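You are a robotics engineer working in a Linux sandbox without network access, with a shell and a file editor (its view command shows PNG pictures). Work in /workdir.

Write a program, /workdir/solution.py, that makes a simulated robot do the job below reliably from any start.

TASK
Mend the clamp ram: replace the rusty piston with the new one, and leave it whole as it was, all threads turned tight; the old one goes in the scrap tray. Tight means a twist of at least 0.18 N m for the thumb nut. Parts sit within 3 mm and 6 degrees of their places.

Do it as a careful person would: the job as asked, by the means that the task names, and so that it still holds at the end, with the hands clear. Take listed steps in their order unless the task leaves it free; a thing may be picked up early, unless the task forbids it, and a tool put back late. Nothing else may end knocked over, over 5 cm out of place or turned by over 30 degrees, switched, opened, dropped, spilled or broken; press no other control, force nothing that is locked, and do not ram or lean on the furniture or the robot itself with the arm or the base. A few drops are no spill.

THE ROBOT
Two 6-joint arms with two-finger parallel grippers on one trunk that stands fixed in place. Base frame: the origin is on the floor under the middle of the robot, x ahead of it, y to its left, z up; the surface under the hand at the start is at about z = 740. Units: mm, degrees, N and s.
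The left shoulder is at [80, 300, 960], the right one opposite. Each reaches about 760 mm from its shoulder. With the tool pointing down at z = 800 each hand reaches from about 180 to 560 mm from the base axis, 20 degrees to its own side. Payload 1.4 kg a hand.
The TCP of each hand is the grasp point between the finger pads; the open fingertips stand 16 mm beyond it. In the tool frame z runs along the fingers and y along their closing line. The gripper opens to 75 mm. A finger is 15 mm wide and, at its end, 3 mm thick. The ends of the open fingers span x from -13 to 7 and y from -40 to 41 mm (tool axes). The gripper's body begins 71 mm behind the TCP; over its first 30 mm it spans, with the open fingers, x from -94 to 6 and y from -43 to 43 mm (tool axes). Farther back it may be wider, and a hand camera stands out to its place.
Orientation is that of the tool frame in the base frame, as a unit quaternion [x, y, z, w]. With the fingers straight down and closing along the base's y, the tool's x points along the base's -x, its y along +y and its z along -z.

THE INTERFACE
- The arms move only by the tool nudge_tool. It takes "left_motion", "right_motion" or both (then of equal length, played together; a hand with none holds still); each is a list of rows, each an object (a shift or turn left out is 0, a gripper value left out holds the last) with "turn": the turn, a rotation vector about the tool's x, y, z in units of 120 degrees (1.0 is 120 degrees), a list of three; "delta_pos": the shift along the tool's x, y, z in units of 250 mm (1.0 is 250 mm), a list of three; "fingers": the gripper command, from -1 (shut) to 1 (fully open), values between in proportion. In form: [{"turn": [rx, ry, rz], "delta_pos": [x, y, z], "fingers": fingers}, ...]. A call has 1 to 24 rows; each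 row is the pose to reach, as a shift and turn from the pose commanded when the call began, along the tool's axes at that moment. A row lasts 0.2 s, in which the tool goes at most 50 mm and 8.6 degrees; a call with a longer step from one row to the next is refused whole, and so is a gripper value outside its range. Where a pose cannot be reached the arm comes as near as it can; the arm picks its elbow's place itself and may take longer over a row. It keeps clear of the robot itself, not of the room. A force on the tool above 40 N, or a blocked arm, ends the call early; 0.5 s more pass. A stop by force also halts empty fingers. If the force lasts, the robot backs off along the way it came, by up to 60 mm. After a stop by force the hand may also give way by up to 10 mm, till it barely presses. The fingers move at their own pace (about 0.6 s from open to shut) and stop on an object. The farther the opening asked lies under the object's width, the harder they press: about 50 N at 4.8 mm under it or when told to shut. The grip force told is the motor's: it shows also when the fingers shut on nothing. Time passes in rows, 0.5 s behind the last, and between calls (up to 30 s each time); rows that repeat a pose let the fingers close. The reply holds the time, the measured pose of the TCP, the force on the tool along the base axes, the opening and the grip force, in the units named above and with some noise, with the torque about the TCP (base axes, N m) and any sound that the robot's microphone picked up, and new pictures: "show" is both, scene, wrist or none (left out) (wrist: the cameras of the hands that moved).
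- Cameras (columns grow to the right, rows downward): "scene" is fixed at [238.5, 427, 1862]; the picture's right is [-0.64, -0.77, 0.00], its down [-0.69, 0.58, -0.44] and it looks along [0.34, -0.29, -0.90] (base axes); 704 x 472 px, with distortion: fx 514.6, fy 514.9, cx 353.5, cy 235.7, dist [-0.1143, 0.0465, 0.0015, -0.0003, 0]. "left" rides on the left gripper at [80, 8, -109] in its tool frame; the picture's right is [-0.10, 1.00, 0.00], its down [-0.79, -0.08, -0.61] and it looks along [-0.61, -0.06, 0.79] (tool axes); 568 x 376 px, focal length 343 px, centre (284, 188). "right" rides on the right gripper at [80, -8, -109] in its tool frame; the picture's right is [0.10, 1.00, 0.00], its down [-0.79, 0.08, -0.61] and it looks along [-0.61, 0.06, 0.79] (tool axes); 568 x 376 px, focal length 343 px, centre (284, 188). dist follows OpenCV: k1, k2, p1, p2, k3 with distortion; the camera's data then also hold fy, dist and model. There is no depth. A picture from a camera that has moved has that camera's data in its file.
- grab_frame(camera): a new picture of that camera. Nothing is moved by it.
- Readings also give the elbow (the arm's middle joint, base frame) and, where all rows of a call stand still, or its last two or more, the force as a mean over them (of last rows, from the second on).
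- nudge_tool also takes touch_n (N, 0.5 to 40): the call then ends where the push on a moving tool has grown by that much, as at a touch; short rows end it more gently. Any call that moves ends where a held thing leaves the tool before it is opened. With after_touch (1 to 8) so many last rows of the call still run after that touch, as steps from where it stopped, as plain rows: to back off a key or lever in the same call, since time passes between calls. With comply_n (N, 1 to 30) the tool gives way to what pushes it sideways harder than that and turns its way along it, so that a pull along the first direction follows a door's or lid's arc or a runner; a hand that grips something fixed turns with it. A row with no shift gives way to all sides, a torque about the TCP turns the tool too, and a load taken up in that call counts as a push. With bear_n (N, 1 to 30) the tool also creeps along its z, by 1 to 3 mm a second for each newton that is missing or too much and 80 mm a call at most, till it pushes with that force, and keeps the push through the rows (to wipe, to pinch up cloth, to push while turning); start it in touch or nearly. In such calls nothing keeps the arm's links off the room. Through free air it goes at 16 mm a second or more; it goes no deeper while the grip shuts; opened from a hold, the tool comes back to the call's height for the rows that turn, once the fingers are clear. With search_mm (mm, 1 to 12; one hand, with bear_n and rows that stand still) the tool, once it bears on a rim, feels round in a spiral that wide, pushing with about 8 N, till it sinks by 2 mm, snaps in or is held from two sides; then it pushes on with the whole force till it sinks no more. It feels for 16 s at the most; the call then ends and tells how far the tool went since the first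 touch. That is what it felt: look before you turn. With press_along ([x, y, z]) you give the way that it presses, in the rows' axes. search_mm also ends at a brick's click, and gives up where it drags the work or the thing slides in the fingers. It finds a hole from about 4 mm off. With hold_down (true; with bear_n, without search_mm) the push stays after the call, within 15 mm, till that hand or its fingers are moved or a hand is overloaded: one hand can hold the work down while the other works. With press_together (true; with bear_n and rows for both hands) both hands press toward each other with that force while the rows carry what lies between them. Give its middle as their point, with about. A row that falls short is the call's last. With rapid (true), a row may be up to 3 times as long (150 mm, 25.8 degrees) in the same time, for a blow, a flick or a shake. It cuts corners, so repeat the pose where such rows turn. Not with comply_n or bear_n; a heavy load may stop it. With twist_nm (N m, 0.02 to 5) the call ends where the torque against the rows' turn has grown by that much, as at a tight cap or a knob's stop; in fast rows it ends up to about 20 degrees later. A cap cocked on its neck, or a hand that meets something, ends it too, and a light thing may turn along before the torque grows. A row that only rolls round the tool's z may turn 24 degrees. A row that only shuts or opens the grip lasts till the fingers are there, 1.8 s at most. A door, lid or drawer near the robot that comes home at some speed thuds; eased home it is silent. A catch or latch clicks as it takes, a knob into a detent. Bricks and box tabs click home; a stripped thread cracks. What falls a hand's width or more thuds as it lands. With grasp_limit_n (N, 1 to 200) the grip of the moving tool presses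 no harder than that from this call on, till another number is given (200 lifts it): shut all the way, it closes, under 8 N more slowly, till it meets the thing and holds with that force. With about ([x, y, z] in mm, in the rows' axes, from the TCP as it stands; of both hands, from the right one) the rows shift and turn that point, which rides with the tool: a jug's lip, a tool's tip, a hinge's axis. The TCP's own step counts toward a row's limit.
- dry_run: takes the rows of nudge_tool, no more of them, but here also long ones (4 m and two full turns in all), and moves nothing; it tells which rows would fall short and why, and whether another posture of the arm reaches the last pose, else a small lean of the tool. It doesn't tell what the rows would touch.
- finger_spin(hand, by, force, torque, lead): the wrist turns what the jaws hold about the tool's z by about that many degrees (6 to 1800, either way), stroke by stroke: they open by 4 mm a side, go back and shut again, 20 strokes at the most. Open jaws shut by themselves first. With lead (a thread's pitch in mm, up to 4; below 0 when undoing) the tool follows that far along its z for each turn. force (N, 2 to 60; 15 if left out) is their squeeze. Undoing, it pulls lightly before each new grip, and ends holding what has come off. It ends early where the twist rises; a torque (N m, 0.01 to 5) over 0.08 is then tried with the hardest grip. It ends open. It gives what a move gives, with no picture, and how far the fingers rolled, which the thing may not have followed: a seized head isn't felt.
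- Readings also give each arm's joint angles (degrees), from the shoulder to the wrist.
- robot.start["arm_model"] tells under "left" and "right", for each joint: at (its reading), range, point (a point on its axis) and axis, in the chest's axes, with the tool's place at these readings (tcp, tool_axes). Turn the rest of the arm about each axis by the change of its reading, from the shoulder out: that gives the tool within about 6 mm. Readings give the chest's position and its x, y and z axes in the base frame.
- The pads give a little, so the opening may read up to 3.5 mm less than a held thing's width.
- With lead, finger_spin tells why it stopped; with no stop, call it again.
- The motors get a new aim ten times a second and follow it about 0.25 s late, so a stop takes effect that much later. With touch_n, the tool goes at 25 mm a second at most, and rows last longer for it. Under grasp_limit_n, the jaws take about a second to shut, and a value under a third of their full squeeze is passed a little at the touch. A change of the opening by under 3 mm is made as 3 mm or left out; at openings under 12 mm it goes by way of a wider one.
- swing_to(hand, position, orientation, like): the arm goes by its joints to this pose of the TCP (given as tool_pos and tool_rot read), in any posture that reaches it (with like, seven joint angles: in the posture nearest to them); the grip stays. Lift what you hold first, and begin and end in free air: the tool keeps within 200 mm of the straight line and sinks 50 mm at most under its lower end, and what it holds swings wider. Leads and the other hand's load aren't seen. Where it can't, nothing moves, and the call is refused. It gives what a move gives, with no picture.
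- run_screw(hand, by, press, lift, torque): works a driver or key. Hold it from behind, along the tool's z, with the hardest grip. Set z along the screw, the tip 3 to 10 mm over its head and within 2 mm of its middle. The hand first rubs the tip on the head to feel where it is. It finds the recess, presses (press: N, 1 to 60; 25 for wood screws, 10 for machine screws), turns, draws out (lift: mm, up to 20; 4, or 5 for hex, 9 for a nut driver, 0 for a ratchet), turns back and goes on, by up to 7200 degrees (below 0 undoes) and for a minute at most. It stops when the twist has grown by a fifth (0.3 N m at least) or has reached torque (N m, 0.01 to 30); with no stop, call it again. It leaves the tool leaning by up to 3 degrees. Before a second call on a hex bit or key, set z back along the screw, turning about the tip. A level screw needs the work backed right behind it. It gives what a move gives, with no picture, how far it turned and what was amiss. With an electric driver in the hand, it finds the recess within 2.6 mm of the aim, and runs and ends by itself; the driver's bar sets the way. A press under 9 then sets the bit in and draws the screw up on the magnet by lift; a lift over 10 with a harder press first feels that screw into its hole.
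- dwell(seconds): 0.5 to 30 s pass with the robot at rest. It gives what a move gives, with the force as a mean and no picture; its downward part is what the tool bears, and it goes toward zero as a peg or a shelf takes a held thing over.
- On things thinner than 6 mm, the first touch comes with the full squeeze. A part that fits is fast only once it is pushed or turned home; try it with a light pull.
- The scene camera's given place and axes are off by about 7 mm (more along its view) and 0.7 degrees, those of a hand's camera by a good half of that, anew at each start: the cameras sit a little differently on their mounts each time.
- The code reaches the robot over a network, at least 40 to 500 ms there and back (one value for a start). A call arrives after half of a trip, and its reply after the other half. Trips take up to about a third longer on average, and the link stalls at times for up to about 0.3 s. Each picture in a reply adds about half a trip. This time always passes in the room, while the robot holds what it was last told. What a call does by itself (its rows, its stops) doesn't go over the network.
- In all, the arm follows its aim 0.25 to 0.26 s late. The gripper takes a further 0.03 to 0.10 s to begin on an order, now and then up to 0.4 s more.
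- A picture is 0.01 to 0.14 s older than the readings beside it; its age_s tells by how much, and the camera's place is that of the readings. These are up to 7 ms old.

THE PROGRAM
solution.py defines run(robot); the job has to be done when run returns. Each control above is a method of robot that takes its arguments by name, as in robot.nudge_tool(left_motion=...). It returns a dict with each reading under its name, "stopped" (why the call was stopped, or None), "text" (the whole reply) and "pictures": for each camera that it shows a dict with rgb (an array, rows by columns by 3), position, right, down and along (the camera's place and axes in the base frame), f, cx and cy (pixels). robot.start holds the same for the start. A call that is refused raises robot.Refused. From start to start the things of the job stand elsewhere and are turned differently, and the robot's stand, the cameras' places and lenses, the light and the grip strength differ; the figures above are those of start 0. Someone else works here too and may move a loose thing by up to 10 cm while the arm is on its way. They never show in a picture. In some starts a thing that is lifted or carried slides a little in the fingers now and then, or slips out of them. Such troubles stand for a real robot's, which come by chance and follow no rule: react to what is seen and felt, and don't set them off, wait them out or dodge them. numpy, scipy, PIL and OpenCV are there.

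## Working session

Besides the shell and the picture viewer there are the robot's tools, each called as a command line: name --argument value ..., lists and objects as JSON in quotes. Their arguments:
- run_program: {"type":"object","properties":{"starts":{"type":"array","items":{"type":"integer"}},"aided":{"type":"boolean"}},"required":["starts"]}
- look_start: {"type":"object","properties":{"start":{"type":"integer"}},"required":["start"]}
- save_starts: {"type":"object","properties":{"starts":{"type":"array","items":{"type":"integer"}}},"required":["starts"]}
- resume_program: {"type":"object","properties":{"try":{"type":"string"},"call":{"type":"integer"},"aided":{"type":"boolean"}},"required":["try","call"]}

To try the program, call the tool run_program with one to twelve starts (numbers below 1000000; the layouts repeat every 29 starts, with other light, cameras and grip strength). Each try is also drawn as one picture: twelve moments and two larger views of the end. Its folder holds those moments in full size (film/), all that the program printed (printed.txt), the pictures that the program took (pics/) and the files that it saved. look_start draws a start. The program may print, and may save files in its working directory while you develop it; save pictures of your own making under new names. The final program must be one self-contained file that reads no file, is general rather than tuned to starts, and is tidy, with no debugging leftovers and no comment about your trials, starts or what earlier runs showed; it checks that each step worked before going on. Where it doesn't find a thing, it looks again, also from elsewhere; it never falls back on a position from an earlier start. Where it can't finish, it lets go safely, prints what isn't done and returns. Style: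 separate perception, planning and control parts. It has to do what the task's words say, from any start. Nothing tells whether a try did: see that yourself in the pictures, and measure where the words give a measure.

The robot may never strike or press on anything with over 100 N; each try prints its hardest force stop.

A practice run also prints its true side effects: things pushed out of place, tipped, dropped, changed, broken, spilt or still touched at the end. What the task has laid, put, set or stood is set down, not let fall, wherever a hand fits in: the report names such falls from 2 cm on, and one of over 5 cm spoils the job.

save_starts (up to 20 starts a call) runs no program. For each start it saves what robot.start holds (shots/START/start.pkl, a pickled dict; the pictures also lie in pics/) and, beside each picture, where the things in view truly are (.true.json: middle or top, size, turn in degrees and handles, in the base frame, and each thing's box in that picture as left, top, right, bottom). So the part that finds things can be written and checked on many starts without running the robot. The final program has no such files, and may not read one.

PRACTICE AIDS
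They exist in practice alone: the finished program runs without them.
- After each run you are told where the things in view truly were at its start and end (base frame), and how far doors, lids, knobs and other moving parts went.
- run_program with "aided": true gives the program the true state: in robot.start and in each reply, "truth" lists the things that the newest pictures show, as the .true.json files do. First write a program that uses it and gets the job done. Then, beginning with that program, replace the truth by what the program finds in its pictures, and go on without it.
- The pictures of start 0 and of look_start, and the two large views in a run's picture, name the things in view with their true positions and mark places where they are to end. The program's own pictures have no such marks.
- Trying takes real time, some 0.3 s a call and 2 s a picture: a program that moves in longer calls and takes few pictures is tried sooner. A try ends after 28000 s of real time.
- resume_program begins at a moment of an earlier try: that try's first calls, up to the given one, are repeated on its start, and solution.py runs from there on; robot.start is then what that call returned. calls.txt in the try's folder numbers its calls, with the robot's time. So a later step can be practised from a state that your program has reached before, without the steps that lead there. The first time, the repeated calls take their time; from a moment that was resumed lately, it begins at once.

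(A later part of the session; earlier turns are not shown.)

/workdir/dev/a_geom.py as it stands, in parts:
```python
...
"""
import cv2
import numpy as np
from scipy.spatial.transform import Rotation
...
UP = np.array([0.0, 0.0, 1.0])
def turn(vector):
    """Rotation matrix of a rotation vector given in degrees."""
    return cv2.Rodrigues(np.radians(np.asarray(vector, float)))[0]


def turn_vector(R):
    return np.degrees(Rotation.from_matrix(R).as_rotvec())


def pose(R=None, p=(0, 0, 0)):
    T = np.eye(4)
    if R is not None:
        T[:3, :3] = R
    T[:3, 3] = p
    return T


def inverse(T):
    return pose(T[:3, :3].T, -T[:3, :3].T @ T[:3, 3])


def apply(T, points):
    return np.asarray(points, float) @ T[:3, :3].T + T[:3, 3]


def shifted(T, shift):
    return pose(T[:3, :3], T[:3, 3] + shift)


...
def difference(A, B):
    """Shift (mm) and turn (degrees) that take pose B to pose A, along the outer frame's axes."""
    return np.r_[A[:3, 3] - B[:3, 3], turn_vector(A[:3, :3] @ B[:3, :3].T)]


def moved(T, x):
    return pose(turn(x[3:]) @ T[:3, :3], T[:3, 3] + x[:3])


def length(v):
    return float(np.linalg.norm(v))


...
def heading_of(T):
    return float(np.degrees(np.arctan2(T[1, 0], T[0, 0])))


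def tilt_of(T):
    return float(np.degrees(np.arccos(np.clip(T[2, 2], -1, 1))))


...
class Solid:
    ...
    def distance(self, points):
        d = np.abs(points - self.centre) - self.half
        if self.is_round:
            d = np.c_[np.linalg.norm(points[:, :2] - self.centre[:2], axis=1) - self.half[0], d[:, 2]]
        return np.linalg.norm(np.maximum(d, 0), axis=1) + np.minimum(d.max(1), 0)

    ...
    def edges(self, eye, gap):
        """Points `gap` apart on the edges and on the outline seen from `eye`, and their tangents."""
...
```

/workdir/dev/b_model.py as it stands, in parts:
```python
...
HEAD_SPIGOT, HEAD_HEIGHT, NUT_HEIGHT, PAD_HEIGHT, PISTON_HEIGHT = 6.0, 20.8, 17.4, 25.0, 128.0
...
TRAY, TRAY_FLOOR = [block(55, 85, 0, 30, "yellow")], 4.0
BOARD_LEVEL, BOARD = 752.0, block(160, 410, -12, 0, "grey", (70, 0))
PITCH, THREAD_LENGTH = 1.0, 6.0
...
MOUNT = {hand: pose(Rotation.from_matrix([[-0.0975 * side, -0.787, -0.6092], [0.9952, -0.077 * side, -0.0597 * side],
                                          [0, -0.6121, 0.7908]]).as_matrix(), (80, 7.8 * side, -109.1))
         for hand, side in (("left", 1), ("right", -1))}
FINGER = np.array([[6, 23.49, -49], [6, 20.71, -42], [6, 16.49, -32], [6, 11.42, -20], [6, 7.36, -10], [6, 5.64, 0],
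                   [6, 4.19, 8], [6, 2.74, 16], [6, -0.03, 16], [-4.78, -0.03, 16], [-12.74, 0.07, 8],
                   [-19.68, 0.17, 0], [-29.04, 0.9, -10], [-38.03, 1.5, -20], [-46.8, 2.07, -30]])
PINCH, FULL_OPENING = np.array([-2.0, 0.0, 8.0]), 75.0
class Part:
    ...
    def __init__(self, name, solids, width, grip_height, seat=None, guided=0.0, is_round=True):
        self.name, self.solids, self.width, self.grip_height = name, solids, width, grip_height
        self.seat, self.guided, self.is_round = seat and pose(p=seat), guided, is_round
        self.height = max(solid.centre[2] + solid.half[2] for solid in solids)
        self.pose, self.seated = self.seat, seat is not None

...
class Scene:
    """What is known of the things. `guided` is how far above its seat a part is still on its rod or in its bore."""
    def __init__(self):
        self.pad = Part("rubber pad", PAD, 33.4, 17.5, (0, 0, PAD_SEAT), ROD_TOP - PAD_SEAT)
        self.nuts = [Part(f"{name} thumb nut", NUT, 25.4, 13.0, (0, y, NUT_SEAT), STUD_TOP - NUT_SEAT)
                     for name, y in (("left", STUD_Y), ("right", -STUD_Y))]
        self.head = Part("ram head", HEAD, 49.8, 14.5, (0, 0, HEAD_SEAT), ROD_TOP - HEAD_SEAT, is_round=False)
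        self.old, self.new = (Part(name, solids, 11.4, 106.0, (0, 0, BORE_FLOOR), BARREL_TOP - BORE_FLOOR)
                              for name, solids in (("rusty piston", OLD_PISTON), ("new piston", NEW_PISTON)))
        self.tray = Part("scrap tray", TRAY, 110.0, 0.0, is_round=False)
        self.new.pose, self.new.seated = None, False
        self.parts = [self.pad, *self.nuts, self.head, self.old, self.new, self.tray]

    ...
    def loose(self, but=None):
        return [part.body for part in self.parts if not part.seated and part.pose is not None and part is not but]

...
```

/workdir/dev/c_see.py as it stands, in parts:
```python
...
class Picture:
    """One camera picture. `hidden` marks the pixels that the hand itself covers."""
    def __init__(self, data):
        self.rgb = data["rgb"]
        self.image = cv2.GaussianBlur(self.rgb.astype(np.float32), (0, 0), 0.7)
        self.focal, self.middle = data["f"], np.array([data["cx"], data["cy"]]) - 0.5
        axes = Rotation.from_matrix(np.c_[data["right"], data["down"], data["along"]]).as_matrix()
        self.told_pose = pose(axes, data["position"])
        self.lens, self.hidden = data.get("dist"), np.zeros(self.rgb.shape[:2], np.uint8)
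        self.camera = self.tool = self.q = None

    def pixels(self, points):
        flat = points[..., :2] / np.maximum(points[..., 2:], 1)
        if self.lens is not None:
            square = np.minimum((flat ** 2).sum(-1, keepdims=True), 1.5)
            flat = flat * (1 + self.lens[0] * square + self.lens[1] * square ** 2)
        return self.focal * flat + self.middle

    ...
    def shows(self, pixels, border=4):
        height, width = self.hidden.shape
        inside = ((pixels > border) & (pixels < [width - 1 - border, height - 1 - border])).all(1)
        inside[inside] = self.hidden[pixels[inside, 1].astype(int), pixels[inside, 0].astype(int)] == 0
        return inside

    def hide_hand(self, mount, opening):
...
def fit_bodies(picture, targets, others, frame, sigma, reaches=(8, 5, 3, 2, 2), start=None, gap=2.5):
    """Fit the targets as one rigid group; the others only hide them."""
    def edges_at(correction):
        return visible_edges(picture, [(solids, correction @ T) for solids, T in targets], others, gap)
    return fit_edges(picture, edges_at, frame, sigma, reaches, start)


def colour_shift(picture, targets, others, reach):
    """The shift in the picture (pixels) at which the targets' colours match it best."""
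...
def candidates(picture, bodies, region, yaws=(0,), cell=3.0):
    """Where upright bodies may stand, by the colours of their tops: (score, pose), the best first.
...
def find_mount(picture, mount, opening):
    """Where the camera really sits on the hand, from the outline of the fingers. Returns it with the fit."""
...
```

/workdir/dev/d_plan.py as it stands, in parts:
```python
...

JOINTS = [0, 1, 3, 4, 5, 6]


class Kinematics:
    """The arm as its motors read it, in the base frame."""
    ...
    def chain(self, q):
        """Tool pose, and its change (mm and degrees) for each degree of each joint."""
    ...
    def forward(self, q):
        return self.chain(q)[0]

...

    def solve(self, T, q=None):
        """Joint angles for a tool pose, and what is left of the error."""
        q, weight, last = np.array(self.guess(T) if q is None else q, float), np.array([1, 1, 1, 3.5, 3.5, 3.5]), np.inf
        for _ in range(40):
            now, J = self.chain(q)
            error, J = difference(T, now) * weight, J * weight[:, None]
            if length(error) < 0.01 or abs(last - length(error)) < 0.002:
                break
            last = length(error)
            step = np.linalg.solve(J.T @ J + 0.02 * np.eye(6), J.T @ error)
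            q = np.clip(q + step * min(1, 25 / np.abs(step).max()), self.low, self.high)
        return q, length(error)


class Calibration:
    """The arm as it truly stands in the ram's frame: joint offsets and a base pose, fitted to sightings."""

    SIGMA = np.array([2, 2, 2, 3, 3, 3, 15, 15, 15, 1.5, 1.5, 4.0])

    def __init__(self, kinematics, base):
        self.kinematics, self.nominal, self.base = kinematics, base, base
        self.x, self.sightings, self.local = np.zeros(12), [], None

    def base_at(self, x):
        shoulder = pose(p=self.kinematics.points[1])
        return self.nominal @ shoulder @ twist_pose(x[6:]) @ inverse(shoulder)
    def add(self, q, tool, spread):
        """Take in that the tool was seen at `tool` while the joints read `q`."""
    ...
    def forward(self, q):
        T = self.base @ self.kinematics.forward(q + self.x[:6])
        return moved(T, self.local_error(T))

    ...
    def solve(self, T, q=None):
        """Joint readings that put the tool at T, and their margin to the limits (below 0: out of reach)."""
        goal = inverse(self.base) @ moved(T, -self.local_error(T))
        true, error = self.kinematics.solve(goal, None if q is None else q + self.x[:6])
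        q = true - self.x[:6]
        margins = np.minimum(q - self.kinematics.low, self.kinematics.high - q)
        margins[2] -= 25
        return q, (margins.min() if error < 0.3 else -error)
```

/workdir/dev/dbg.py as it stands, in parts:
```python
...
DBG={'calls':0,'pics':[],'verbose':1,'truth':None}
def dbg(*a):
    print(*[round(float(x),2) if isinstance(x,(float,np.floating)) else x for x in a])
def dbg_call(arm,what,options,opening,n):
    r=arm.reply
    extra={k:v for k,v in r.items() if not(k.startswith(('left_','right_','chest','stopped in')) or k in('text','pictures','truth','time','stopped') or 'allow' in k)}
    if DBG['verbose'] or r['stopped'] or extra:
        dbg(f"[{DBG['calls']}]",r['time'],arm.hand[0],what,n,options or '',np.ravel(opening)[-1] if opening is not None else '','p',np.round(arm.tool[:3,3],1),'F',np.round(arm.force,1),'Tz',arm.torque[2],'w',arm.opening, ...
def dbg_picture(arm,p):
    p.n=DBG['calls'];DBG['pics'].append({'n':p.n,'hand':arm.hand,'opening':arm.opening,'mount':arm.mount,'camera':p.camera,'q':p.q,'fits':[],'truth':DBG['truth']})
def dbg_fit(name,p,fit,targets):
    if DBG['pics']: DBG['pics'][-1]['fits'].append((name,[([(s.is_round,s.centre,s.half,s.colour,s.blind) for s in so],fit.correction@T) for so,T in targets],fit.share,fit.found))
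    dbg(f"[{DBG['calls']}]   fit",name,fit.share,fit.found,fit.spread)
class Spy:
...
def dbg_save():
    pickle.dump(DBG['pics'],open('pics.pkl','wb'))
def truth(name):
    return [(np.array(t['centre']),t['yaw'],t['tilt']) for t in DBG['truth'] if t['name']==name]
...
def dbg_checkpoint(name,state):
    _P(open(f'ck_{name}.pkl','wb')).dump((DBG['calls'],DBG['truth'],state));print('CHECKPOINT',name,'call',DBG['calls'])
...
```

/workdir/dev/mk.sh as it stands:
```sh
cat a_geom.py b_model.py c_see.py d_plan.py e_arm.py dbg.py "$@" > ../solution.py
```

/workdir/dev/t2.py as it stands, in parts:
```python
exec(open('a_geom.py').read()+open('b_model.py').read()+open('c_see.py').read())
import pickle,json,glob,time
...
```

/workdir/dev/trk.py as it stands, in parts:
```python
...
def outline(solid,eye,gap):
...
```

```bash
cd /workdir/dev; python3 - <<'EOF'
s=open('d_plan.py').read()
s=s.replace("[2, 2, 2, 3, 3, 3, 15, 15, 15, 1.5, 1.5, 4.0]","[2, 2, 2, 3, 3, 3, 30, 30, 15, 1.5, 1.5, 4.0]")
s=s.rstrip('\n')+'''


@functools.lru_cache(None)
def hand_points(opening):
    """Points on the hand's surface, in the tool frame."""
    points = []
    for z in np.r_[np.arange(16, -33, -4), -40, -48, -56, -64]:
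        back = np.interp(z, np.r_[-70, FINGER[:8:-1, 2]], np.r_[-80, FINGER[:8:-1, 0]])
        thickness = np.interp(z, FINGER[:8, 2], FINGER[:8, 1])
        for x in np.linspace(back, 6, int((6 - back) / (5 if z > -33 else 12)) + 2):
            points += [(x, side * (opening / 2 + y), z) for side in (1, -1) for y in (0, thickness)]
    for low, high in (((-94, -55, -101), (6, 55, -71)), ((-80, -35, -240), (-8, 35, -101)),
                      ((52, -32, -136), (106, 32, -90)), ((6, -15, -150), (52, 15, -115))):
        grid = np.meshgrid(*[np.linspace(a, b, int((b - a) / 22) + 2) for a, b in zip(low, high)])
        points += list(np.stack(grid, -1).reshape(-1, 3))
    return np.array(points, float)


def clearance(points, bodies):
    """Least distance of points from the board and from the bodies."""
    least = points[:, 2].min()
    for solids, T in bodies:
        local = apply(inverse(T), points)
        local = local[np.linalg.norm(local - [0, 0, 50], axis=1) < 135 + min(least, 60)]
        if len(local):
            least = min([least] + [solid.distance(local).min() for solid in solids])
    return least


def holds(part, lean):
    """The ways to hold a part with the fingers leaning so far from its axis: its poses in the tool frame."""
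    return [inverse(pose(R, part.grip_height * UP - R @ PINCH))
            for R in (hand_axes(heading, lean) for heading in ((90,) if part.is_round else (90, -90)))]


def room_for(part):
    return min(FULL_OPENING, part.width + 22)


def best_stance(model, part, hold, place, rise, bodies, any_turn=False):
    """The easiest tool pose that has a held part at `place` and can lift it by `rise`: (cost, pose), or None."""
    options = []
    for spin in range(0, 360, 15) if part.is_round or any_turn else (0,):
        tool = place @ pose(turn([0, 0, spin])) @ inverse(hold)
        if tool[2, 2] > 0.2:
            continue
        q, margin = model.solve(tool)
        if margin > 2:
            margin = min(margin, model.solve(shifted(tool, rise * UP), q)[1])
        if margin > 2:
            options.append((12 / min(margin, 12) + abs(q[5]) / 90 + abs(q[4]) / 60, tool))
    best = None
    for cost, tool in sorted(options, key=lambda option: option[0]):
        if best is not None and best[0] < cost + 1:
            break
        points = apply(tool, hand_points(room_for(part)))
        gap = min(clearance(points + height * UP, bodies) for height in (0, 20, 45))
        body = clearance(points[hand_points(room_for(part))[:, 2] < -35], bodies)
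        cost += 8 / min(gap, 8) + 3 * (1 - min(body, 30) / 30) if gap > 1.5 and body > 8 else np.inf
        if cost < (np.inf if best is None else best[0]):
            best = cost, tool
    return best


def best_grasp(models, scene, part, goal, rise):
    """Hand, hold and tool pose to take a part with, such that it can also be put at `goal`; or None."""
    bodies, best = scene.bodies(but=part), None
    upright = tilt_of(part.pose) < 20
    for lean in (0, 8, 16, 24, 32, 40, 50, 60) if upright else (50, 60, 70, 80, 90, -50, -65, -80):
        if best is not None and best[0] < 5 + abs(lean) / 8:
            break
        for hand, model in models.items():
            for hold in holds(part, lean):
                take = best_stance(model, part, hold, part.pose, part.guided * part.seated + 15, bodies)
                put = take and (best_stance(model, part, hold, goal, rise + 15, bodies) if goal is not None else take)
                if put and (best is None or take[0] + put[0] + abs(lean) / 8 < best[0]):
                    best = take[0] + put[0] + abs(lean) / 8, hand, hold, take[1]
    return best and best[1:]


def parking_places(model, scene, part, hold):
    """Free spots on the board where a held part can be stood: tool poses, the best first."""
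    taken, spots = scene.bodies(but=part), []
    radius = max(length(solid.half[:2]) if not solid.is_round else solid.half[0] for solid in part.solids)
    for x in np.arange(-30.0, 181, 30):
        for y in np.arange(-330.0, 331, 30):
            room = clearance(np.array([[x, y, 10.0]]) + 200 * UP, [(s, shifted(T, 200 * UP)) for s, T in taken]) - radius
            edge = -BOARD.distance(np.array([[x, y, -6.0]]) * [1, 1, 0] + BOARD.centre * UP)[0]
            reach = length(np.array([x, y]) - apply(model.base, model.kinematics.points[0])[:2])
            if room > 35 and reach > 230:
                spots.append((max(0, 65 - room) + max(0, reach - 340) / 3 + np.hypot(x, y) / 8, x, y))
    for _, x, y in sorted(spots)[:25]:
        stance = best_stance(model, part, hold, pose(p=(x, y, 0)), 60, taken, any_turn=True)
        if stance:
            yield stance[1]


def best_strokes(models, scene, nut):
    """Hand and tool poses for the longest stroke round a nut, anticlockwise; or None."""
    bodies, best = scene.bodies(but=nut), None
    for lean in (12, 6, 0, 20, 28):
        hold = holds(nut, lean)[0]
        for hand, model in models.items():
            run, last = [], None
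            for spin in range(0, 720, 10):
                if spin < 360:
                    tool = nut.seat @ pose(turn([0, 0, spin])) @ inverse(hold)
                    q, margin = model.solve(tool)
                    usable = margin > 3 and clearance(apply(tool, hand_points(nut.width + 11)), bodies) > 2
                    run.append((usable, q, tool))
            count = 0
            for i in range(72):
                usable, q, tool = run[i % 36]
                count = (count + 1 if last is not None and np.abs(q - last).max() < 30 else 1) if usable else 0
                last = q
                merit = count - lean / 6
                if count > 4 and (best is None or merit > best[0]):
                    best = merit, hand, [run[k % 36][2] for k in range(i + 1 - count, i + 1)]
    return best and best[1:]


def viewpoint(model, target, distance, q=None):
    """A posture from which the hand's camera looks at `target` from about that distance."""
    away = target[:2] - apply(model.base, model.kinematics.points[0])[:2]
    bearing = np.degrees(np.arctan2(away[1], away[0]))
    for lean in (0, 10, 20, 30, 40, 50):
        R = hand_axes(bearing, lean)
        tool = pose(R, target - R @ (np.array([80, 0, -109]) + distance * np.array([-0.5, 0, 0.866])))
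        q, margin = model.solve(tool)
        if margin > 3:
            return tool
    return None


'''
open('d_plan.py','w').write(s)
s=open('a_geom.py').read()
s=s.replace("import cv2\n","import functools\n\nimport cv2\n")
open('a_geom.py','w').write(s)
EOF
cat > t3.py <<'EOF'
exec(open('a_geom.py').read()+open('b_model.py').read()+open('c_see.py').read()+open('d_plan.py').read())
import pickle,json,glob,time,sys
np.set_printoptions(suppress=True,precision=0,linewidth=200)
def hl(T): return f"h{heading_of(T[:,1:])-90:.0f} l{180-tilt_of(T):.0f}"
for s in map(int,sys.argv[1:]):
    st=pickle.load(open(f'../shots/{s}/start.pkl','rb'))
    T={t['name']:np.array(t.get('centre',t.get('top'))) for f in glob.glob(f'../shots/{s}/pics/*.true.json') for t in json.load(open(f))['things']}
    c=T['ram barrel']*[1,1,0]+752*UP
    M={h:Calibration(Kinematics(st,h),pose(p=-c)) for h in('left','right')}
    S=Scene();S.tray.pose=pose(turn([0,0,90]),(50,-300,0));S.new.pose=pose(p=(T.get('new piston',c+[100,200,0])-c)*[1,1,0])
    print('start',s,c,'new',S.new.pose[:2,3])
    for p in (S.pad,*S.nuts,S.head):
        t=time.time()
        if p in S.nuts:
            h,run=best_strokes(M,S,p);print('   strokes',h,hl(run[0]),hl(run[-1]),len(run)*10-10,round(time.time()-t,1),end='');t=time.time()
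        g=best_grasp(M,S,p,None,0)
        if not g: print('  NONE',p.name);p.seated=False;p.pose=None;continue
        P=next(parking_places(M[g[0]],S,p,g[1]));p.pose=P@g[1];p.seated=False
        print('  ',p.name,g[0],hl(g[2]),'park',p.pose[:2,3],hl(P),round(time.time()-t,1))
    t=time.time();g=best_grasp(M,S,S.old,pose(p=(50,-300,4)),40);print('   old',g and (g[0],hl(g[2])),round(time.time()-t,1),end='');S.old.seated=False;S.old.pose=None
    t=time.time();g=best_grasp(M,S,S.new,S.new.seat,S.new.guided);print('   new',g and (g[0],hl(g[2])),round(time.time()-t,1))
EOF
python3 t3.py 12 0 7 17 1 24 3
```

```text
start 12 [385. 110. 752.] new [152. 121.]
   rubber pad left h-30 l0 park [  0. 180.] h-0 l0 0.7
   strokes left h-130 l20 h20 l20 150 1.6   left thumb nut left h60 l0 park [-30. 270.] h15 l0 1.8
   strokes left h-150 l6 h30 l6 180 1.0   right thumb nut left h-60 l0 park [ 60. 270.] h15 l0 1.0
   ram head left h-90 l0 park [180. 330.] h-90 l0 1.1
   old ('right', 'h45 l24') 2.3   new ('left', 'h-15 l8') 1.1
start 0 [485. 110. 752.] new [128.  17.]
   rubber pad left h-30 l16 park [-30. 180.] h-0 l16 1.4
   strokes left h-20 l0 h-260 l0 120 1.7   left thumb nut left h75 l0 park [-30. 270.] h15 l0 1.9
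   strokes left h-140 l6 h30 l6 170 1.8   right thumb nut left h-90 l16 park [ 60. 210.] h-0 l16 2.5
   ram head left h-90 l24 park [ 90. 330.] h15 l24 0.3
   old ('right', 'h60 l40') 2.7   new ('left', 'h-45 l32') 2.1
start 7 [435.  10. 752.] new [ 10. 210.]
   rubber pad right h45 l16 park [ -30. -180.] h30 l16 1.0
   strokes left h-140 l20 h20 l20 160 1.4   left thumb nut left h60 l0 park [-30. 300.] h-0 l0 1.8
   strokes left h-120 l12 h30 l12 150 1.2   right thumb nut right h-75 l0 park [  90. -150.] h-90 l0 1.7
   ram head left h-90 l16 park [150. 150.] h0 l16 0.3
   old ('right', 'h45 l24') 2.3   new ('left', 'h-15 l16') 1.5
start 17 [485. 160. 752.] new [149. 295.]
   rubber pad left h-15 l8 park [-30. 180.] h-0 l8 1.0
   strokes left h-30 l6 h-260 l6 130 1.6   left thumb nut left h60 l0 park [-30. 270.] h15 l0 1.5
   strokes left h-140 l6 h30 l6 170 1.6   right thumb nut left h-120 l0 park [ 60. 180.] h-60 l0 1.8Traceback (most recent call last):
  File "/workdir/dev/t3.py", line 18, in <module>
    P=next(parking_places(M[g[0]],S,p,g[1]));p.pose=P@g[1];p.seated=False
StopIteration
```

```bash
cd /workdir/dev; cat > t4.py <<'EOF'
exec(open('t3.py').read().split('for s in map')[0])
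st=pickle.load(open(f'../shots/12/start.pkl','rb'));c=np.array([385,110,752.])
M=Calibration(Kinematics(st,'left'),pose(p=-c));print(M.kinematics.low,M.kinematics.high)
S=Scene();S.pad.seated=False;S.pad.pose=None;nut=S.nuts[0]
for lean in (0,12):
  hold=holds(nut,lean)[0]
  for spin in range(-240,120,20):
    tool = nut.seat @ pose(turn([0, 0, spin])) @ inverse(hold);q,m=M.solve(tool);P=apply(tool, hand_points(nut.width + 11))
    d=[clearance(P[i:i+1],S.bodies(nut)) for i in range(len(P))]
    print(hl(tool),q,round(m,1),round(min(d),1),hand_points(nut.width + 11)[np.argmin(d)])
EOF
python3 t4.py
```

```text
[-148.  -88.    2.  -88.    2. -118.] [173. 118. 175.  88. 178. 118.]
h-150 l0 [  30.   17.  107.   56.   90. -118.] -7.6 1.9 [-26.  33. -28.]
h-130 l0 [ 31.  20. 104.  57.  90. -99.] 18.7 -4.0 [-38.  30. -20.]
h-110 l0 [ 31.  23.  99.  58.  90. -79.] 30.1 -1.8 [-42.  18. -24.]
h-90 l0 [ 30.  26.  95.  59.  90. -60.] 28.9 5.0 [-5. 18. 16.]
h-70 l0 [ 29.  28.  92.  60.  90. -41.] 27.7 -1.8 [-42. -18. -24.]
h-50 l0 [ 27.  30.  89.  61.  90. -23.] 26.8 -4.0 [-38. -30. -20.]
h-30 l0 [25. 30. 88. 62. 90. -5.] 26.4 1.9 [-26. -33. -28.]
h-10 l0 [23. 30. 88. 62. 90. 13.] 26.5 5.0 [ -5. -18.  16.]
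h10 l0 [21. 29. 90. 61. 90. 31.] 27.1 5.0 [ -5. -18.  16.]
h30 l0 [19. 27. 93. 60. 90. 49.] 28.1 5.0 [ -5. -18.  16.]
h50 l0 [18. 24. 97. 59. 90. 68.] 29.4 5.0 [ -5. -18.  16.]
h70 l0 [ 17.  22. 101.  57.  90.  87.] 30.6 5.0 [-5. 18. 16.]
h90 l0 [ 18.  19. 105.  56.  90. 108.] 10.4 5.0 [-5. 18. 16.]
h-250 l0 [ 19.  16. 109.  55.  90. 118.] -38.1 5.0 [-5. 18. 16.]
h-230 l0 [ 20.  13. 112.  55.  90. 118.] -113.7 5.0 [-5. 18. 16.]
h-210 l0 [ 21.  10. 116.  54.  90. 118.] -189.3 5.0 [-5. 18. 16.]
h-190 l0 [  28.   12.  114.   54.   90. -118.] -158.9 5.0 [-5. 18. 16.]
h-170 l0 [  29.   14.  111.   55.   90. -118.] -83.3 5.0 [-5. 18. 16.]
h-150 l12 [  25.   23.   99.   66.   80. -118.] -28.2 3.5 [ 6. 18. 16.]
h-130 l12 [  25.   22.   99.   62.   78. -106.] 12.5 0.7 [-38.  30. -20.]
h-110 l12 [ 25.  21. 101.  57.  78. -85.] 30.7 3.5 [ 6. 18. 16.]
h-90 l12 [ 25.  20. 102.  53.  79. -65.] 35.1 3.5 [ 6. 18. 16.]
h-70 l12 [ 25.  20. 103.  49.  81. -45.] 38.8 3.5 [ 6. 18. 16.]
h-50 l12 [ 24.  19. 103.  47.  85. -25.] 41.4 0.7 [-38. -30. -20.]
h-30 l12 [ 24.  19. 104.  45.  89.  -6.] 42.7 3.5 [  6. -18.  16.]
h-10 l12 [ 24.  19. 103.  46.  93.  14.] 42.3 3.5 [  6. -18.  16.]
h10 l12 [ 24.  20. 103.  47.  97.  33.] 40.5 3.5 [  6. -18.  16.]
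h30 l12 [ 23.  20. 102.  51. 100.  53.] 37.4 3.5 [  6. -18.  16.]
h50 l12 [ 23.  21. 101.  55. 101.  73.] 33.3 3.5 [ 6. 18. 16.]
h70 l12 [ 23.  21. 100.  59. 102.  93.] 24.7 3.5 [ 6. 18. 16.]
h90 l12 [ 23.  22.  99.  64. 101. 114.] 4.2 3.5 [ 6. 18. 16.]
h-250 l12 [ 23.  23.  98.  67.  99. 118.] -56.8 3.5 [ 6. 18. 16.]
h-230 l12 [ 23.  22.  99.  70.  95. 118.] -125.9 3.5 [ 6. 18. 16.]
h-210 l12 [ 22.  21. 101.  70.  92. 118.] -193.1 3.5 [ 6. 18. 16.]
h-190 l12 [  26.   21.  100.   70.   87. -118.] -166.2 3.5 [ 6. 18. 16.]
h-170 l12 [  25.   22.   99.   69.   83. -118.] -98.4 3.5 [ 6. 18. 16.]
```

```bash
cd /workdir/dev; python3 - <<'EOF'
s=open('d_plan.py').read()
a=s.index('def parking_places');b=s.index('def best_strokes')
s=s[:a]+'''def parking_places(model, scene, part, hold):
    """Free spots on the board where a held part can be stood: tool poses, the best first."""
    taken, shoulder = scene.bodies(but=part), apply(model.base, model.kinematics.points[0])
    x, y = np.meshgrid(*[np.arange(-half + 40, half - 39, 20) for half in BOARD.half[:2]])
    spots = np.c_[x.ravel(), y.ravel(), 0 * x.ravel()] + BOARD.centre * [1, 1, 0]
    room = np.full(len(spots), np.inf)
    for solids, T in taken:
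        for solid in solids:
            local = apply(inverse(T), spots) * [1, 1, 0] + solid.centre * UP
            room = np.minimum(room, solid.distance(local) - min(0.3 * (solid.centre[2] + solid.half[2]), 25))
    room -= part.radius
    reach = np.linalg.norm((spots - shoulder)[:, :2], axis=1)
    cost = np.maximum(0, 35 - room) * 2 + np.maximum(0, np.abs(reach - 320) - 50) / 3 + np.hypot(*spots.T[:2]) / 8
    for i in np.argsort(cost):
        if room[i] > 12 and cost[i] < 130:
            stance = best_stance(model, part, hold, pose(p=spots[i]), 60, taken, any_turn=True)
            if stance:
                yield stance[1]


'''+s[b:]
s=s.replace("abs(q[4]) / 60","abs(q[4] - 90) / 60").replace("(12, 6, 0, 20, 28)","(16, 8, 0, 24)")
s=s.replace('''    def solve(self, T, q=None):
        """Joint angles for a tool pose, and what is left of the error."""''','''    def solve(self, T, q=None, offsets=0.0):
        """Joint readings for a tool pose, and what is left of the error."""''').replace("now, J = self.chain(q)\n            error","now, J = self.chain(q + offsets)\n            error")
s=s.replace('''        true, error = self.kinematics.solve(goal, None if q is None else q + self.x[:6])
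        q = true - self.x[:6]
''','''        q, error = self.kinematics.solve(goal, q, self.x[:6])
''')
open('d_plan.py','w').write(s)
s=open('b_model.py').read()
s=s.replace("NUT, 25.4, 13.0","NUT, 25.4, 14.0")
s=s.replace("        self.pose, self.seated = self.seat","        self.radius = max(solid.half[0] if solid.is_round else length(solid.half[:2]) for solid in solids)\n        self.pose, self.seated = self.seat")
open('b_model.py','w').write(s)
EOF
python3 t3.py 12 0 7 17 1 24 3
```

```text
start 12 [385. 110. 752.] new [152. 121.]
   rubber pad left h-30 l0 park [ 10. 150.] h-0 l0 0.2
   strokes left h-130 l16 h80 l16 210 1.3   left thumb nut left h60 l0 park [-50. 190.] h-0 l0 0.6
   strokes left h-140 l16 h70 l16 210 0.8   right thumb nut left h-60 l0 park [ 10. 230.] h-0 l0 0.2
   ram head left h-90 l0 park [-50. 330.] h30 l0 0.1
   old ('right', 'h45 l24') 1.4   new ('left', 'h-15 l8') 0.5
start 0 [485. 110. 752.] new [128.  17.]
   rubber pad left h-30 l16 park [-50. 150.] h-0 l16 0.7
   strokes left h-130 l16 h90 l16 220 1.3   left thumb nut left h75 l0 park [-50. 230.] h-0 l0 0.6
   strokes left h-120 l16 h70 l16 190 1.4   right thumb nut left h-90 l16 park [ 10. 190.] h-0 l16 1.4
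   ram head left h-90 l24 park [-50. 350.] h30 l24 0.2
   old ('right', 'h45 l40') 2.2   new ('left', 'h-45 l32') 1.7
start 7 [435.  10. 752.] new [ 10. 210.]
   rubber pad right h45 l16 park [ -50. -150.] h-0 l16 0.5
   strokes left h-140 l16 h80 l16 220 1.1   left thumb nut left h60 l0 park [-50. 150.] h-15 l0 0.6
   strokes right h-70 l16 h-220 l16 210 0.9   right thumb nut right h-75 l0 park [  10. -190.] h15 l0 0.7
   ram head left h-90 l16 park [-50. 330.] h0 l16 0.1
   old ('right', 'h45 l16') 1.0   new ('left', 'h-15 l16') 1.0
start 17 [485. 160. 752.] new [149. 295.]
   rubber pad left h-15 l8 park [-50. 150.] h-0 l8 0.5
   strokes left h-120 l16 h-260 l16 220 1.4   left thumb nut left h60 l0 park [-50. 230.] h15 l0 0.6
   strokes left h-130 l16 h80 l16 210 1.3   right thumb nut left h-120 l0 park [ 10. 190.] h-0 l0 0.9
   ram head left h90 l0 park [-50. 350.] h30 l0 0.1
   old ('left', 'h-15 l50') 2.6   new ('left', 'h15 l32') 1.7
start 1 [335. 110. 752.] new [ -4. 137.]
   rubber pad left h-30 l0 park [ 90. 130.] h-60 l0 0.2
   strokes left h-140 l16 h80 l16 220 1.2   left thumb nut left h60 l0 park [ 30. 210.] h-0 l0 0.7
   strokes left h-150 l16 h70 l16 220 0.7   right thumb nut left h-60 l0 park [ -50. -150.] h-60 l0 0.2
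   ram head left h-90 l0 park [-30. 310.] h30 l0 0.1
   old ('right', 'h60 l24') 1.3   new ('left', 'h-15 l0') 0.2
start 24 [385.  10. 752.] new [135.  33.]
   rubber pad left h-45 l8 park [-10. 150.] h-0 l8 0.2
   strokes left h-150 l16 h70 l16 220 0.8   left thumb nut left h60 l0 park [ 30. 210.] h-15 l0 0.5
   strokes right h-70 l16 h-210 l16 220 0.6   right thumb nut right h-60 l0 park [ -10. -150.] h-0 l0 0.4
   ram head left h-90 l8 park [-30. 310.] h0 l8 0.1
   old ('right', 'h45 l16') 0.9   new ('left', 'h-30 l16') 0.9
start 3 [435. 110. 752.] new [ 29. 231.]
   rubber pad left h-30 l8 park [-10. 150.] h-15 l8 0.5
   strokes left h-130 l16 h90 l16 220 1.3   left thumb nut left h60 l0 park [-50. 210.] h-105 l0 0.7
   strokes left h-140 l16 h80 l16 220 1.1   right thumb nut left h-105 l0 park [-30. 290.] h75 l0 0.5
   ram head left h-90 l8 park [130. 150.] h0 l8 0.2
   old ('right', 'h45 l32') 1.9   new ('left', 'h-0 l8') 0.4
```

```bash
cd /workdir/dev; cat > e_arm.py <<'EOF'
# ======================================================================================================
# Control
# ======================================================================================================


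class Setback(Exception):
    """A step did not work; the job looks again and goes on from what it finds."""


class Arm:
    """One arm, moved in the ram's frame. Each command leads the wanted posture by the joints' friction."""

    DRAG = np.array([0.2, 0.45, 0.4, 0.2, 0.25, 0.2])

    def __init__(self, robot, hand):
        self.robot, self.hand = robot, hand
        self.kinematics = Kinematics(robot.start, hand)
        self.model = Calibration(self.kinematics, pose(p=-BOARD_LEVEL * UP))
        self.mount, self.part, self.hold = MOUNT[hand], None, None
        self.take(robot.start)
        self.want, self.side = self.q, np.zeros(6)

    def take(self, reply):
        """Keep the readings of a reply."""
        name, self.reply = self.hand + "_", reply
        read = pose(Rotation.from_quat(reply[name + "tool_rot"]).as_matrix(), reply[name + "tool_pos"])
        self.q = self.kinematics.solve(read, np.array(reply[name + "joint angles"])[JOINTS])[0]
        self.opening, self.squeeze = reply[name + "grip_width"], reply[name + "grip_force"]
        self.force = self.model.base[:3, :3] @ reply[name + "contact_force"]
        self.torque = self.model.base[:3, :3] @ reply[name + "torque"]

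    @property
    def tool(self):
        return self.model.forward(self.q)

    def play(self, postures, opening=None, free=True, **options):
        """Run through joint postures, a row each. Returns why it ended early, or None.

        After a free move the next one starts from where the arm is; else from where it was meant to be.
        """
        stop = None
        for first in range(0, len(postures), 24):
            start, rows = inverse(self.kinematics.forward(self.want + self.DRAG * self.side)), []
            for i, q in enumerate(postures[first:first + 24], first):
                self.side, self.want = np.clip(self.side + (q - self.want) / 0.08, -1, 1), q
                step = start @ self.kinematics.forward(q + self.DRAG * self.side)
                rows.append({"turn": (turn_vector(step[:3, :3]) / 120).tolist(),
                             "delta_pos": (step[:3, 3] / 250).tolist()})
                if opening is not None:
                    width = np.broadcast_to(opening, len(postures))[i]
                    rows[-1]["fingers"] = float(np.clip(2 * width / FULL_OPENING - 1, -1, 1))
            self.take(self.robot.nudge_tool(**{self.hand + "_motion": rows}, **options))
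            dbg_call(self, 'nudge', options, opening, len(rows))  # DBG
            stop = self.reply["stopped"] or next((key for key in self.reply if "out of reach" in key), None)
            if stop:
                break
        if free or stop:
            self.want = self.q
        return stop

    def spaced(self, path, pace, sweep=6.0):
        """Postures along a path of postures, at most `pace` mm and `sweep` degrees a row, easing in and out."""
        path = np.array([self.want] + list(path))
        poses = [self.kinematics.forward(q) for q in path]
        steps = [difference(b, a) for a, b in zip(poses, poses[1:])]
        cost = np.array([max(length(s[:3]) / pace, length(s[3:]) / sweep, np.abs(d).max() / (sweep + 1), 1e-3)
                         for s, d in zip(steps, np.diff(path, axis=0))])
        marks = np.r_[0, np.cumsum(cost)]
        count = int(np.ceil(marks[-1])) + (2 if marks[-1] > 1.5 else 0)
        speeds = np.minimum(1, np.minimum(np.arange(1, count + 1), np.arange(count, 0, -1)) / 3)
        at = np.cumsum(speeds) / speeds.sum() * marks[-1]
        return list(np.array([np.interp(at, marks, joint) for joint in path.T]).T)

    def go(self, goal, opening=None, pace=20, **options):
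        """Move the tool straight to a pose."""
        return self.play(self.spaced(straight(self.model, self.want, goal), pace), opening, **options)

    def grip(self, opening, **options):
        return self.play([self.want] * 2, opening, free=False, **options)

    def settle(self, goal, point=(0, 0, 0), slack=(0.5, 1.0), tries=10):
        """Work the joints through their friction till the tool's `point` is within `slack` (sideways, in height)."""
        target = self.model.solve(goal, self.q)[0]
        for _ in range(tries):
            miss = apply(goal, point) - apply(self.tool, point)
            if length(miss[:2]) < slack[0] and abs(miss[2]) < slack[1]:
                return True
            step = target - self.q
            self.want = self.q
            if self.play(self.spaced([self.q + 0.8 * step * (np.abs(step) > 0.04)], 15)):
                break
        return False

    def picture(self):
        picture = Picture(self.robot.grab_frame(camera=self.hand)["pictures"][self.hand])
        self.q = picture.q = self.kinematics.solve(picture.told_pose @ inverse(MOUNT[self.hand]), self.q)[0]
        picture.hide_hand(self.mount, self.opening)
        picture.camera = self.tool @ self.mount
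        dbg_picture(self, picture)  # DBG
        return picture


EOF
python3 - <<'EOF'
s=open('d_plan.py').read()
s=s.rstrip('\n')+'''


def straight(model, q, goal):
    """Postures on the straight way from a posture to a tool pose."""
    start, path = model.forward(q), []
    way = difference(goal, start)
    count = int(max(length(way[:3]) / 12, length(way[3:]) / 5)) + 1
    for i in range(1, count + 1):
        q = model.solve(moved(start, way * i / count), q)[0]
        path.append(q)
    return path


def route(model, q, goal, points, bodies):
    """Postures that lead up, across at a safe height, and down to `goal`. `points` outline the hand and its load."""
    start, end = model.forward(q), model.solve(goal)[0]
    for level in np.arange(SAFE_LEVEL, SAFE_LEVEL + 161, 20):
        up, down = (straight(model, posture, shifted(T, UP * max(0, level - apply(T, points)[:, 2].min())))
                    for posture, T in ((q, start), (end, goal)))
        count = int(np.abs(down[-1] - up[-1]).max() / 3) + 2
        across = list(np.linspace(up[-1], down[-1], count)[1:])
        outlines = (apply(model.forward(posture), points) for posture in across[::2])
        if all(p[:, 2].min() > SAFE_LEVEL - 8 and clearance(p, bodies) > 14 for p in outlines):
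            break
    return up + across + down[-2::-1] + [end]


'''
s=s.replace("JOINTS = [0, 1, 3, 4, 5, 6]\n","JOINTS = [0, 1, 3, 4, 5, 6]\nSAFE_LEVEL = PISTON_HEIGHT + 20\n")
open('d_plan.py','w').write(s)
s=open('c_see.py').read()
s=s.rstrip('\n')+'''


def in_view(picture, bodies):
    view = inverse(picture.camera)
    return [(solids, view @ T) for solids, T in bodies]


def fit_camera(picture, ram, others, mount, roughly):
    """Correct the picture's camera pose by the ram's outline. Returns the fit, or None where it is not seen."""
    view, targets, others = inverse(picture.camera), in_view(picture, ram), in_view(picture, others)
    frame = pose(view[:3, :3], inverse(mount)[:3, 3])
    fit = None if roughly else fit_bodies(picture, targets, others, frame, [4, 4, 4, 1, 1, 1])
    middle = apply(view, [[0, 0, 60]])
    if (fit is None or fit.share < 0.5) and picture.shows(picture.pixels(middle), 30)[0]:
        shift = np.r_[colour_shift(picture, targets, others, 100 if roughly else 40), 0] * middle[0, 2] / picture.focal
        wide = fit_bodies(picture, targets, others, frame, [20, 20, 20, 4, 4, 4], (14, 10, 7, 5, 3, 2, 2),
                          np.r_[frame[:3, :3].T @ shift, 0, 0, 0])
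        fit = wide if fit is None or wide.found > 1.1 * fit.found else fit
    if fit is not None: dbg_fit('ram', picture, fit, targets)  # DBG
    if fit is None or fit.share < 0.45 or fit.found < 80:
        return None
    picture.camera = picture.camera @ inverse(fit.correction)
    return fit


def fit_part(picture, part, guess, others, frame, sigma, reaches=(8, 5, 3, 2, 2)):
    """A part's pose near a guess, and the fit. `sigma` is its leeway along the axes of `frame`."""
    target = in_view(picture, [(part.solids, guess)])
    fit = fit_bodies(picture, target, in_view(picture, others), inverse(picture.camera) @ frame, sigma, reaches,
                     gap=1.5 if part.radius < 30 else 2.5)
    dbg_fit(part.name, picture, fit, target)  # DBG
    return picture.camera @ fit.correction @ target[0][1], fit


'''
s=s.replace("self.camera = self.tool = self.q = None","self.camera = self.q = None")
open('c_see.py','w').write(s)
s=open('dbg.py').read()
s=s.replace("    r=arm.reply\n","    r=arm.reply\n    DBG.setdefault('log',[]).append((DBG['calls'],arm.hand,arm.want,arm.side,arm.q,r['stopped'],options,n,arm.force,arm.torque,arm.opening))\n")
s=s.replace("    pickle.dump(DBG['pics'],open('pics.pkl','wb'))","    pickle.dump(DBG['pics'],open('pics.pkl','wb'));pickle.dump(DBG.get('log'),open('log.pkl','wb'))")
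s+='''def dbg_true(job,part):
    if not DBG['truth'] or part.pose is None: return
    B=DBG.setdefault('c',truth('ram barrel')[0][0]*[1,1,0]+752*UP if truth('ram barrel') else None)
    if B is None: del DBG['c'];return
    mine=apply(part.pose,[0,0,part.height/2]);T=truth(part.name.replace('left ','').replace('right ',''))
    if T:
        t=min(T,key=lambda t:length(t[0]-B-mine));dbg('      true',part.name,t[0]-B,t[1],t[2],'mine',np.round(mine,1),heading_of(part.pose),tilt_of(part.pose))
'''
open('dbg.py','w').write(s)
EOF
cat > f_job.py <<'EOF'
class Job:
    """The steps of the repair."""

    def __init__(self, robot):
        self.robot, self.scene = robot, Scene()
        self.arms = {hand: Arm(robot, hand) for hand in ("left", "right")}
        self.active = None

    @property
    def models(self):
        return {hand: arm.model for hand, arm in self.arms.items()}

    # ---- getting about ----

    def travel(self, arm, goal, opening=None):
        points = hand_points(round(max(arm.opening, opening or 0)))
        if arm.part:
            points = np.vstack([points] + [apply(arm.hold, solid.edges(UP, 8)[0]) for solid in arm.part.solids])
        path = route(arm.model, arm.want, goal, points, self.scene.bodies(but=arm.part))
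        stop = arm.play(arm.spaced(path, 25 if arm.part else 35), opening)
        if stop:
            raise Setback(f"the {arm.hand} arm was stopped on its way: {stop}")

    def stand_by(self, arm):
        side = 1 if arm.hand == "left" else -1
        self.travel(arm, arm.model.base @ pose(hand_axes(15 * side, 10), (310, 370 * side, 1010)))

    def use(self, hand):
        """Make room for one arm to work, and return it."""
        if self.active not in (None, hand):
            self.stand_by(self.arms[self.active])
        self.active, arm = hand, self.arms[hand]
        if len(arm.model.sightings) < 2:
            self.calibrate(arm)
        return arm

    # ---- looking ----

    def look(self, arm):
        """Take a picture; calibrate by the ram where it shows, and measure what the hand holds."""
        picture = arm.picture()
        if arm.part:
            arm.part.pose = arm.tool @ arm.hold
        fit = fit_camera(picture, self.scene.ram(), self.scene.loose(), arm.mount, len(arm.model.sightings) < 2)
        if fit:
            dbg('   sight', arm.hand, difference(picture.camera @ inverse(arm.mount), arm.tool))  # DBG
            arm.model.add(picture.q, picture.camera @ inverse(arm.mount), fit.spread)
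        if arm.part:
            tool = picture.camera @ inverse(arm.mount)
            found, fit = fit_part(picture, arm.part, tool @ arm.hold, self.scene.bodies(but=arm.part),
                                  tool @ pose(p=PINCH), [3, 0.7, 3, 1, 3, 1])
            dbg('   hold change', difference(found, tool @ arm.hold))  # DBG
            if fit.share > 0.4:
                arm.hold = inverse(tool) @ found
            arm.part.pose = tool @ arm.hold
            dbg_true(self, arm.part)  # DBG
        return picture

    def find_ram(self):
        picture = Picture(self.robot.grab_frame(camera="scene")["pictures"]["scene"])
        picture.camera = picture.told_pose
        region, yaws = (100, -600, 900, 700, BOARD_LEVEL), range(-90, 90, 10)
        ram = candidates(picture, self.scene.ram(), region, yaws, 4)[0][1]
        for arm in self.arms.values():
            arm.model = Calibration(arm.kinematics, inverse(ram))
        trays = candidates(picture, [(TRAY, np.eye(4))], region, yaws, 4)
        self.scene.tray.pose = inverse(ram) @ trays[0][1] if trays else None
        dbg('ram', ram[:3, 3], heading_of(ram), 'tray', trays and self.scene.tray.pose[:3, 3])  # DBG

    def calibrate(self, arm):
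        for swing, distance in ((0, 340), (35, 300), (-35, 300)):
            self.travel(arm, viewpoint(arm.model, 80 * UP, distance, swing))
            self.look(arm)

    def spot(self, picture, part, guess):
        """Fit a part that stands on the board, and keep its pose if it is there."""
        found, fit = fit_part(picture, part, guess, self.scene.bodies(but=part), shifted(pose(), guess[:3, 3]),
                              [15, 15, 3, 1, 1, 1 if part.is_round else 10], (12, 8, 5, 3, 2, 2))
        if fit.share < 0.45 or fit.found < 15:
            return False
        part.pose = pose(turn([0, 0, heading_of(found)]), found[:3, 3])
        dbg_true(self, part)  # DBG
        return True

    def search(self, part):
        arm = self.use("left")
        for target in ((60, 250, 0), (120, 60, 0), (60, 380, 0)):
            self.travel(arm, viewpoint(arm.model, np.array(target), 400))
            picture = self.look(arm)
            for score, guess in candidates(picture, [(part.solids, np.eye(4))], (-120, -440, 260, 440, 0)):
                dbg('cand', score, guess[:3, 3])  # DBG
                if self.spot(picture, part, guess):
                    return
        raise Setback(f"the {part.name} was not found")

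    # ---- handling ----

    def pick(self, part, goal=None, rise=0.0):
        plan = best_grasp(self.models, self.scene, part, goal, rise)
        arm = self.use(plan[0])
        hand, hold, tool = best_grasp({arm.hand: arm.model}, self.scene, part, goal, rise)
        place = tool @ hold
        dbg('PICK', part.name, hand, heading_of(tool[:, 1:]) - 90, 180 - tilt_of(tool))  # DBG
        self.travel(arm, shifted(tool, (part.height - part.grip_height + 35) * UP), room_for(part))
        for pace in (10, 0):
            picture = self.look(arm)
            if not part.seated:
                if not self.spot(picture, part, part.pose):
                    raise Setback("not there")
                place = pose(place[:3, :3] if part.is_round else part.pose[:3, :3], part.pose[:3, 3])
            if pace:
                arm.go(place @ inverse(hold), pace=pace)
        arm.settle(place @ inverse(hold), PINCH, (1.0, 1.2))
        arm.hold = inverse(arm.tool) @ place
        arm.hold[1, 3] = hold[1, 3]
        arm.grip(0)
        arm.part, guided, part.seated = part, part.guided * part.seated, False
        arm.go(shifted(place @ inverse(hold), (guided + 18) * UP), pace=6)
        self.look(arm)
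        return arm

    def lower(self, arm, place, touch, depth=6.0):
        """Lower the held part toward `place` till it bears; returns how far above it it came to rest."""
        arm.go(shifted(tool_for(arm, place), -depth * UP), pace=3, touch_n=touch)
        return (arm.tool @ arm.hold)[2, 3] - place[2, 3]

    def release(self, arm):
        part, arm.part = arm.part, None
        part.pose = arm.tool @ arm.hold
        arm.grip(room_for(part))
        arm.go(shifted(arm.tool, (part.height - part.grip_height + 35) * UP), pace=10)

    def set_down(self, arm, tool):
        part, place = arm.part, tool @ arm.hold
        self.travel(arm, shifted(tool, 40 * UP))
        self.look(arm)
        arm.go(shifted(tool_for(arm, place), 10 * UP), pace=8)
        dbg('rest', self.lower(arm, place, 4, 10))  # DBG
        self.release(arm)
        self.spot(self.look(arm), part, part.pose)

    def park(self, part):
        arm = self.pick(part)
        self.set_down(arm, next(parking_places(arm.model, self.scene, part, arm.hold)))

    def scrap(self):
        place = shifted(self.scene.tray.pose, TRAY_FLOOR * UP)
        arm = self.pick(self.scene.old, place, 40)
        self.set_down(arm, best_stance(arm.model, arm.part, arm.hold, place, 40, self.scene.bodies(but=arm.part))[1])

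    def bring(self, part):
        arm = self.pick(part, part.seat, part.guided)
        tool = best_stance(arm.model, part, arm.hold, part.seat, part.guided + 15, self.scene.bodies(but=part))[1]
        self.travel(arm, shifted(tool, (part.guided + 18) * UP))
        self.look(arm)
        for _ in range(2):
            arm.settle(tool_for(arm, shifted(part.seat, (part.guided + 4) * UP)), arm.hold[:3, 3])
            self.look(arm)
        return arm

    def stroke(self, arm, nut, tools, height, **options):
        """Grip the nut, turn it through the tool poses, let go and turn back."""
        q, path = arm.want, []
        for tool in tools:
            q = arm.model.solve(shifted(tool, height * UP), q)[0]
            path.append(q)
        there, back = path[2:-1:2] + [path[-1]], path[-3:0:-2] + [path[0]]
        arm.play([path[0]] * 2 + there + [path[-1]], 0, free=False, rapid=True, **options)
        arm.play([path[-1]] * 2 + back, nut.width + 11, rapid=True)

    def unscrew(self, nut):
        arm = self.use(best_strokes(self.models, self.scene, nut)[0])
        tools = best_strokes({arm.hand: arm.model}, self.scene, nut)[1]
        self.travel(arm, shifted(tools[0], 35 * UP), nut.width + 11)
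        self.look(arm)
        arm.go(tools[0], pace=8)
        self.look(arm)
        arm.settle(tools[0], PINCH, (1.0, 1.2))
        rise = PITCH * (len(tools) - 1) / 36
        for height in np.arange(0, THREAD_LENGTH + 0.5, rise):
            self.stroke(arm, nut, tools, min(height + rise / 2, THREAD_LENGTH))
        self.look(arm)
        dbg_true(self, nut)  # DBG
        nut.pose = shifted(nut.seat, THREAD_LENGTH * UP)
        arm.go(shifted(arm.tool, 30 * UP), pace=10)


def tool_for(arm, place):
    """The tool pose that has the held part at `place`; a round part keeps its present turn."""
    now = arm.tool @ arm.hold
    if arm.part.is_round:
        place = pose(turn(np.degrees(np.cross(now[:3, 2], UP))) @ now[:3, :3], place[:3, 3])
    return place @ inverse(arm.hold)


EOF
python3 - <<'EOF'
s=open('d_plan.py').read()
s=s.replace("def viewpoint(model, target, distance, q=None):","def viewpoint(model, target, distance, swing=0.0):").replace("R = hand_axes(bearing, lean)","R = hand_axes(bearing + swing, lean)")
open('d_plan.py','w').write(s)
EOF
cat > x0.py <<'EOF'
def run(robot):
    robot=Spy(robot);DBG['truth']=robot.start.get('truth')
    try: exp(robot)
    finally: dbg_save()
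EOF
cat > x1.py <<'EOF'
def exp(robot):
    J=Job(robot);S=J.scene
    for A in J.arms.values():
        A.mount,f=find_mount(Picture(robot.start['pictures'][A.hand]),A.mount,A.opening)
        J.stand_by(A)
    J.find_ram();J.search(S.new)
    J.park(S.pad);dbg_checkpoint('pad',J)
    for i,n in enumerate(S.nuts):
        J.unscrew(n);J.park(n);dbg_checkpoint(f'nut{i}',J)
    J.park(S.head);dbg_checkpoint('head',J)
    J.scrap();dbg_checkpoint('scrap',J)
    A=J.bring(S.new);dbg_checkpoint('new',J)
    dbg('rest',J.lower(A,S.new.seat,15));J.look(A)
EOF
echo 'cat a_geom.py b_model.py c_see.py d_plan.py e_arm.py f_job.py dbg.py "$@" > ../solution.py' > mk.sh; sh mk.sh x0.py x1.py; python3 -m pyflakes ../solution.py 2>&1 | head
```

```text
python3.13: No module named pyflakes
```

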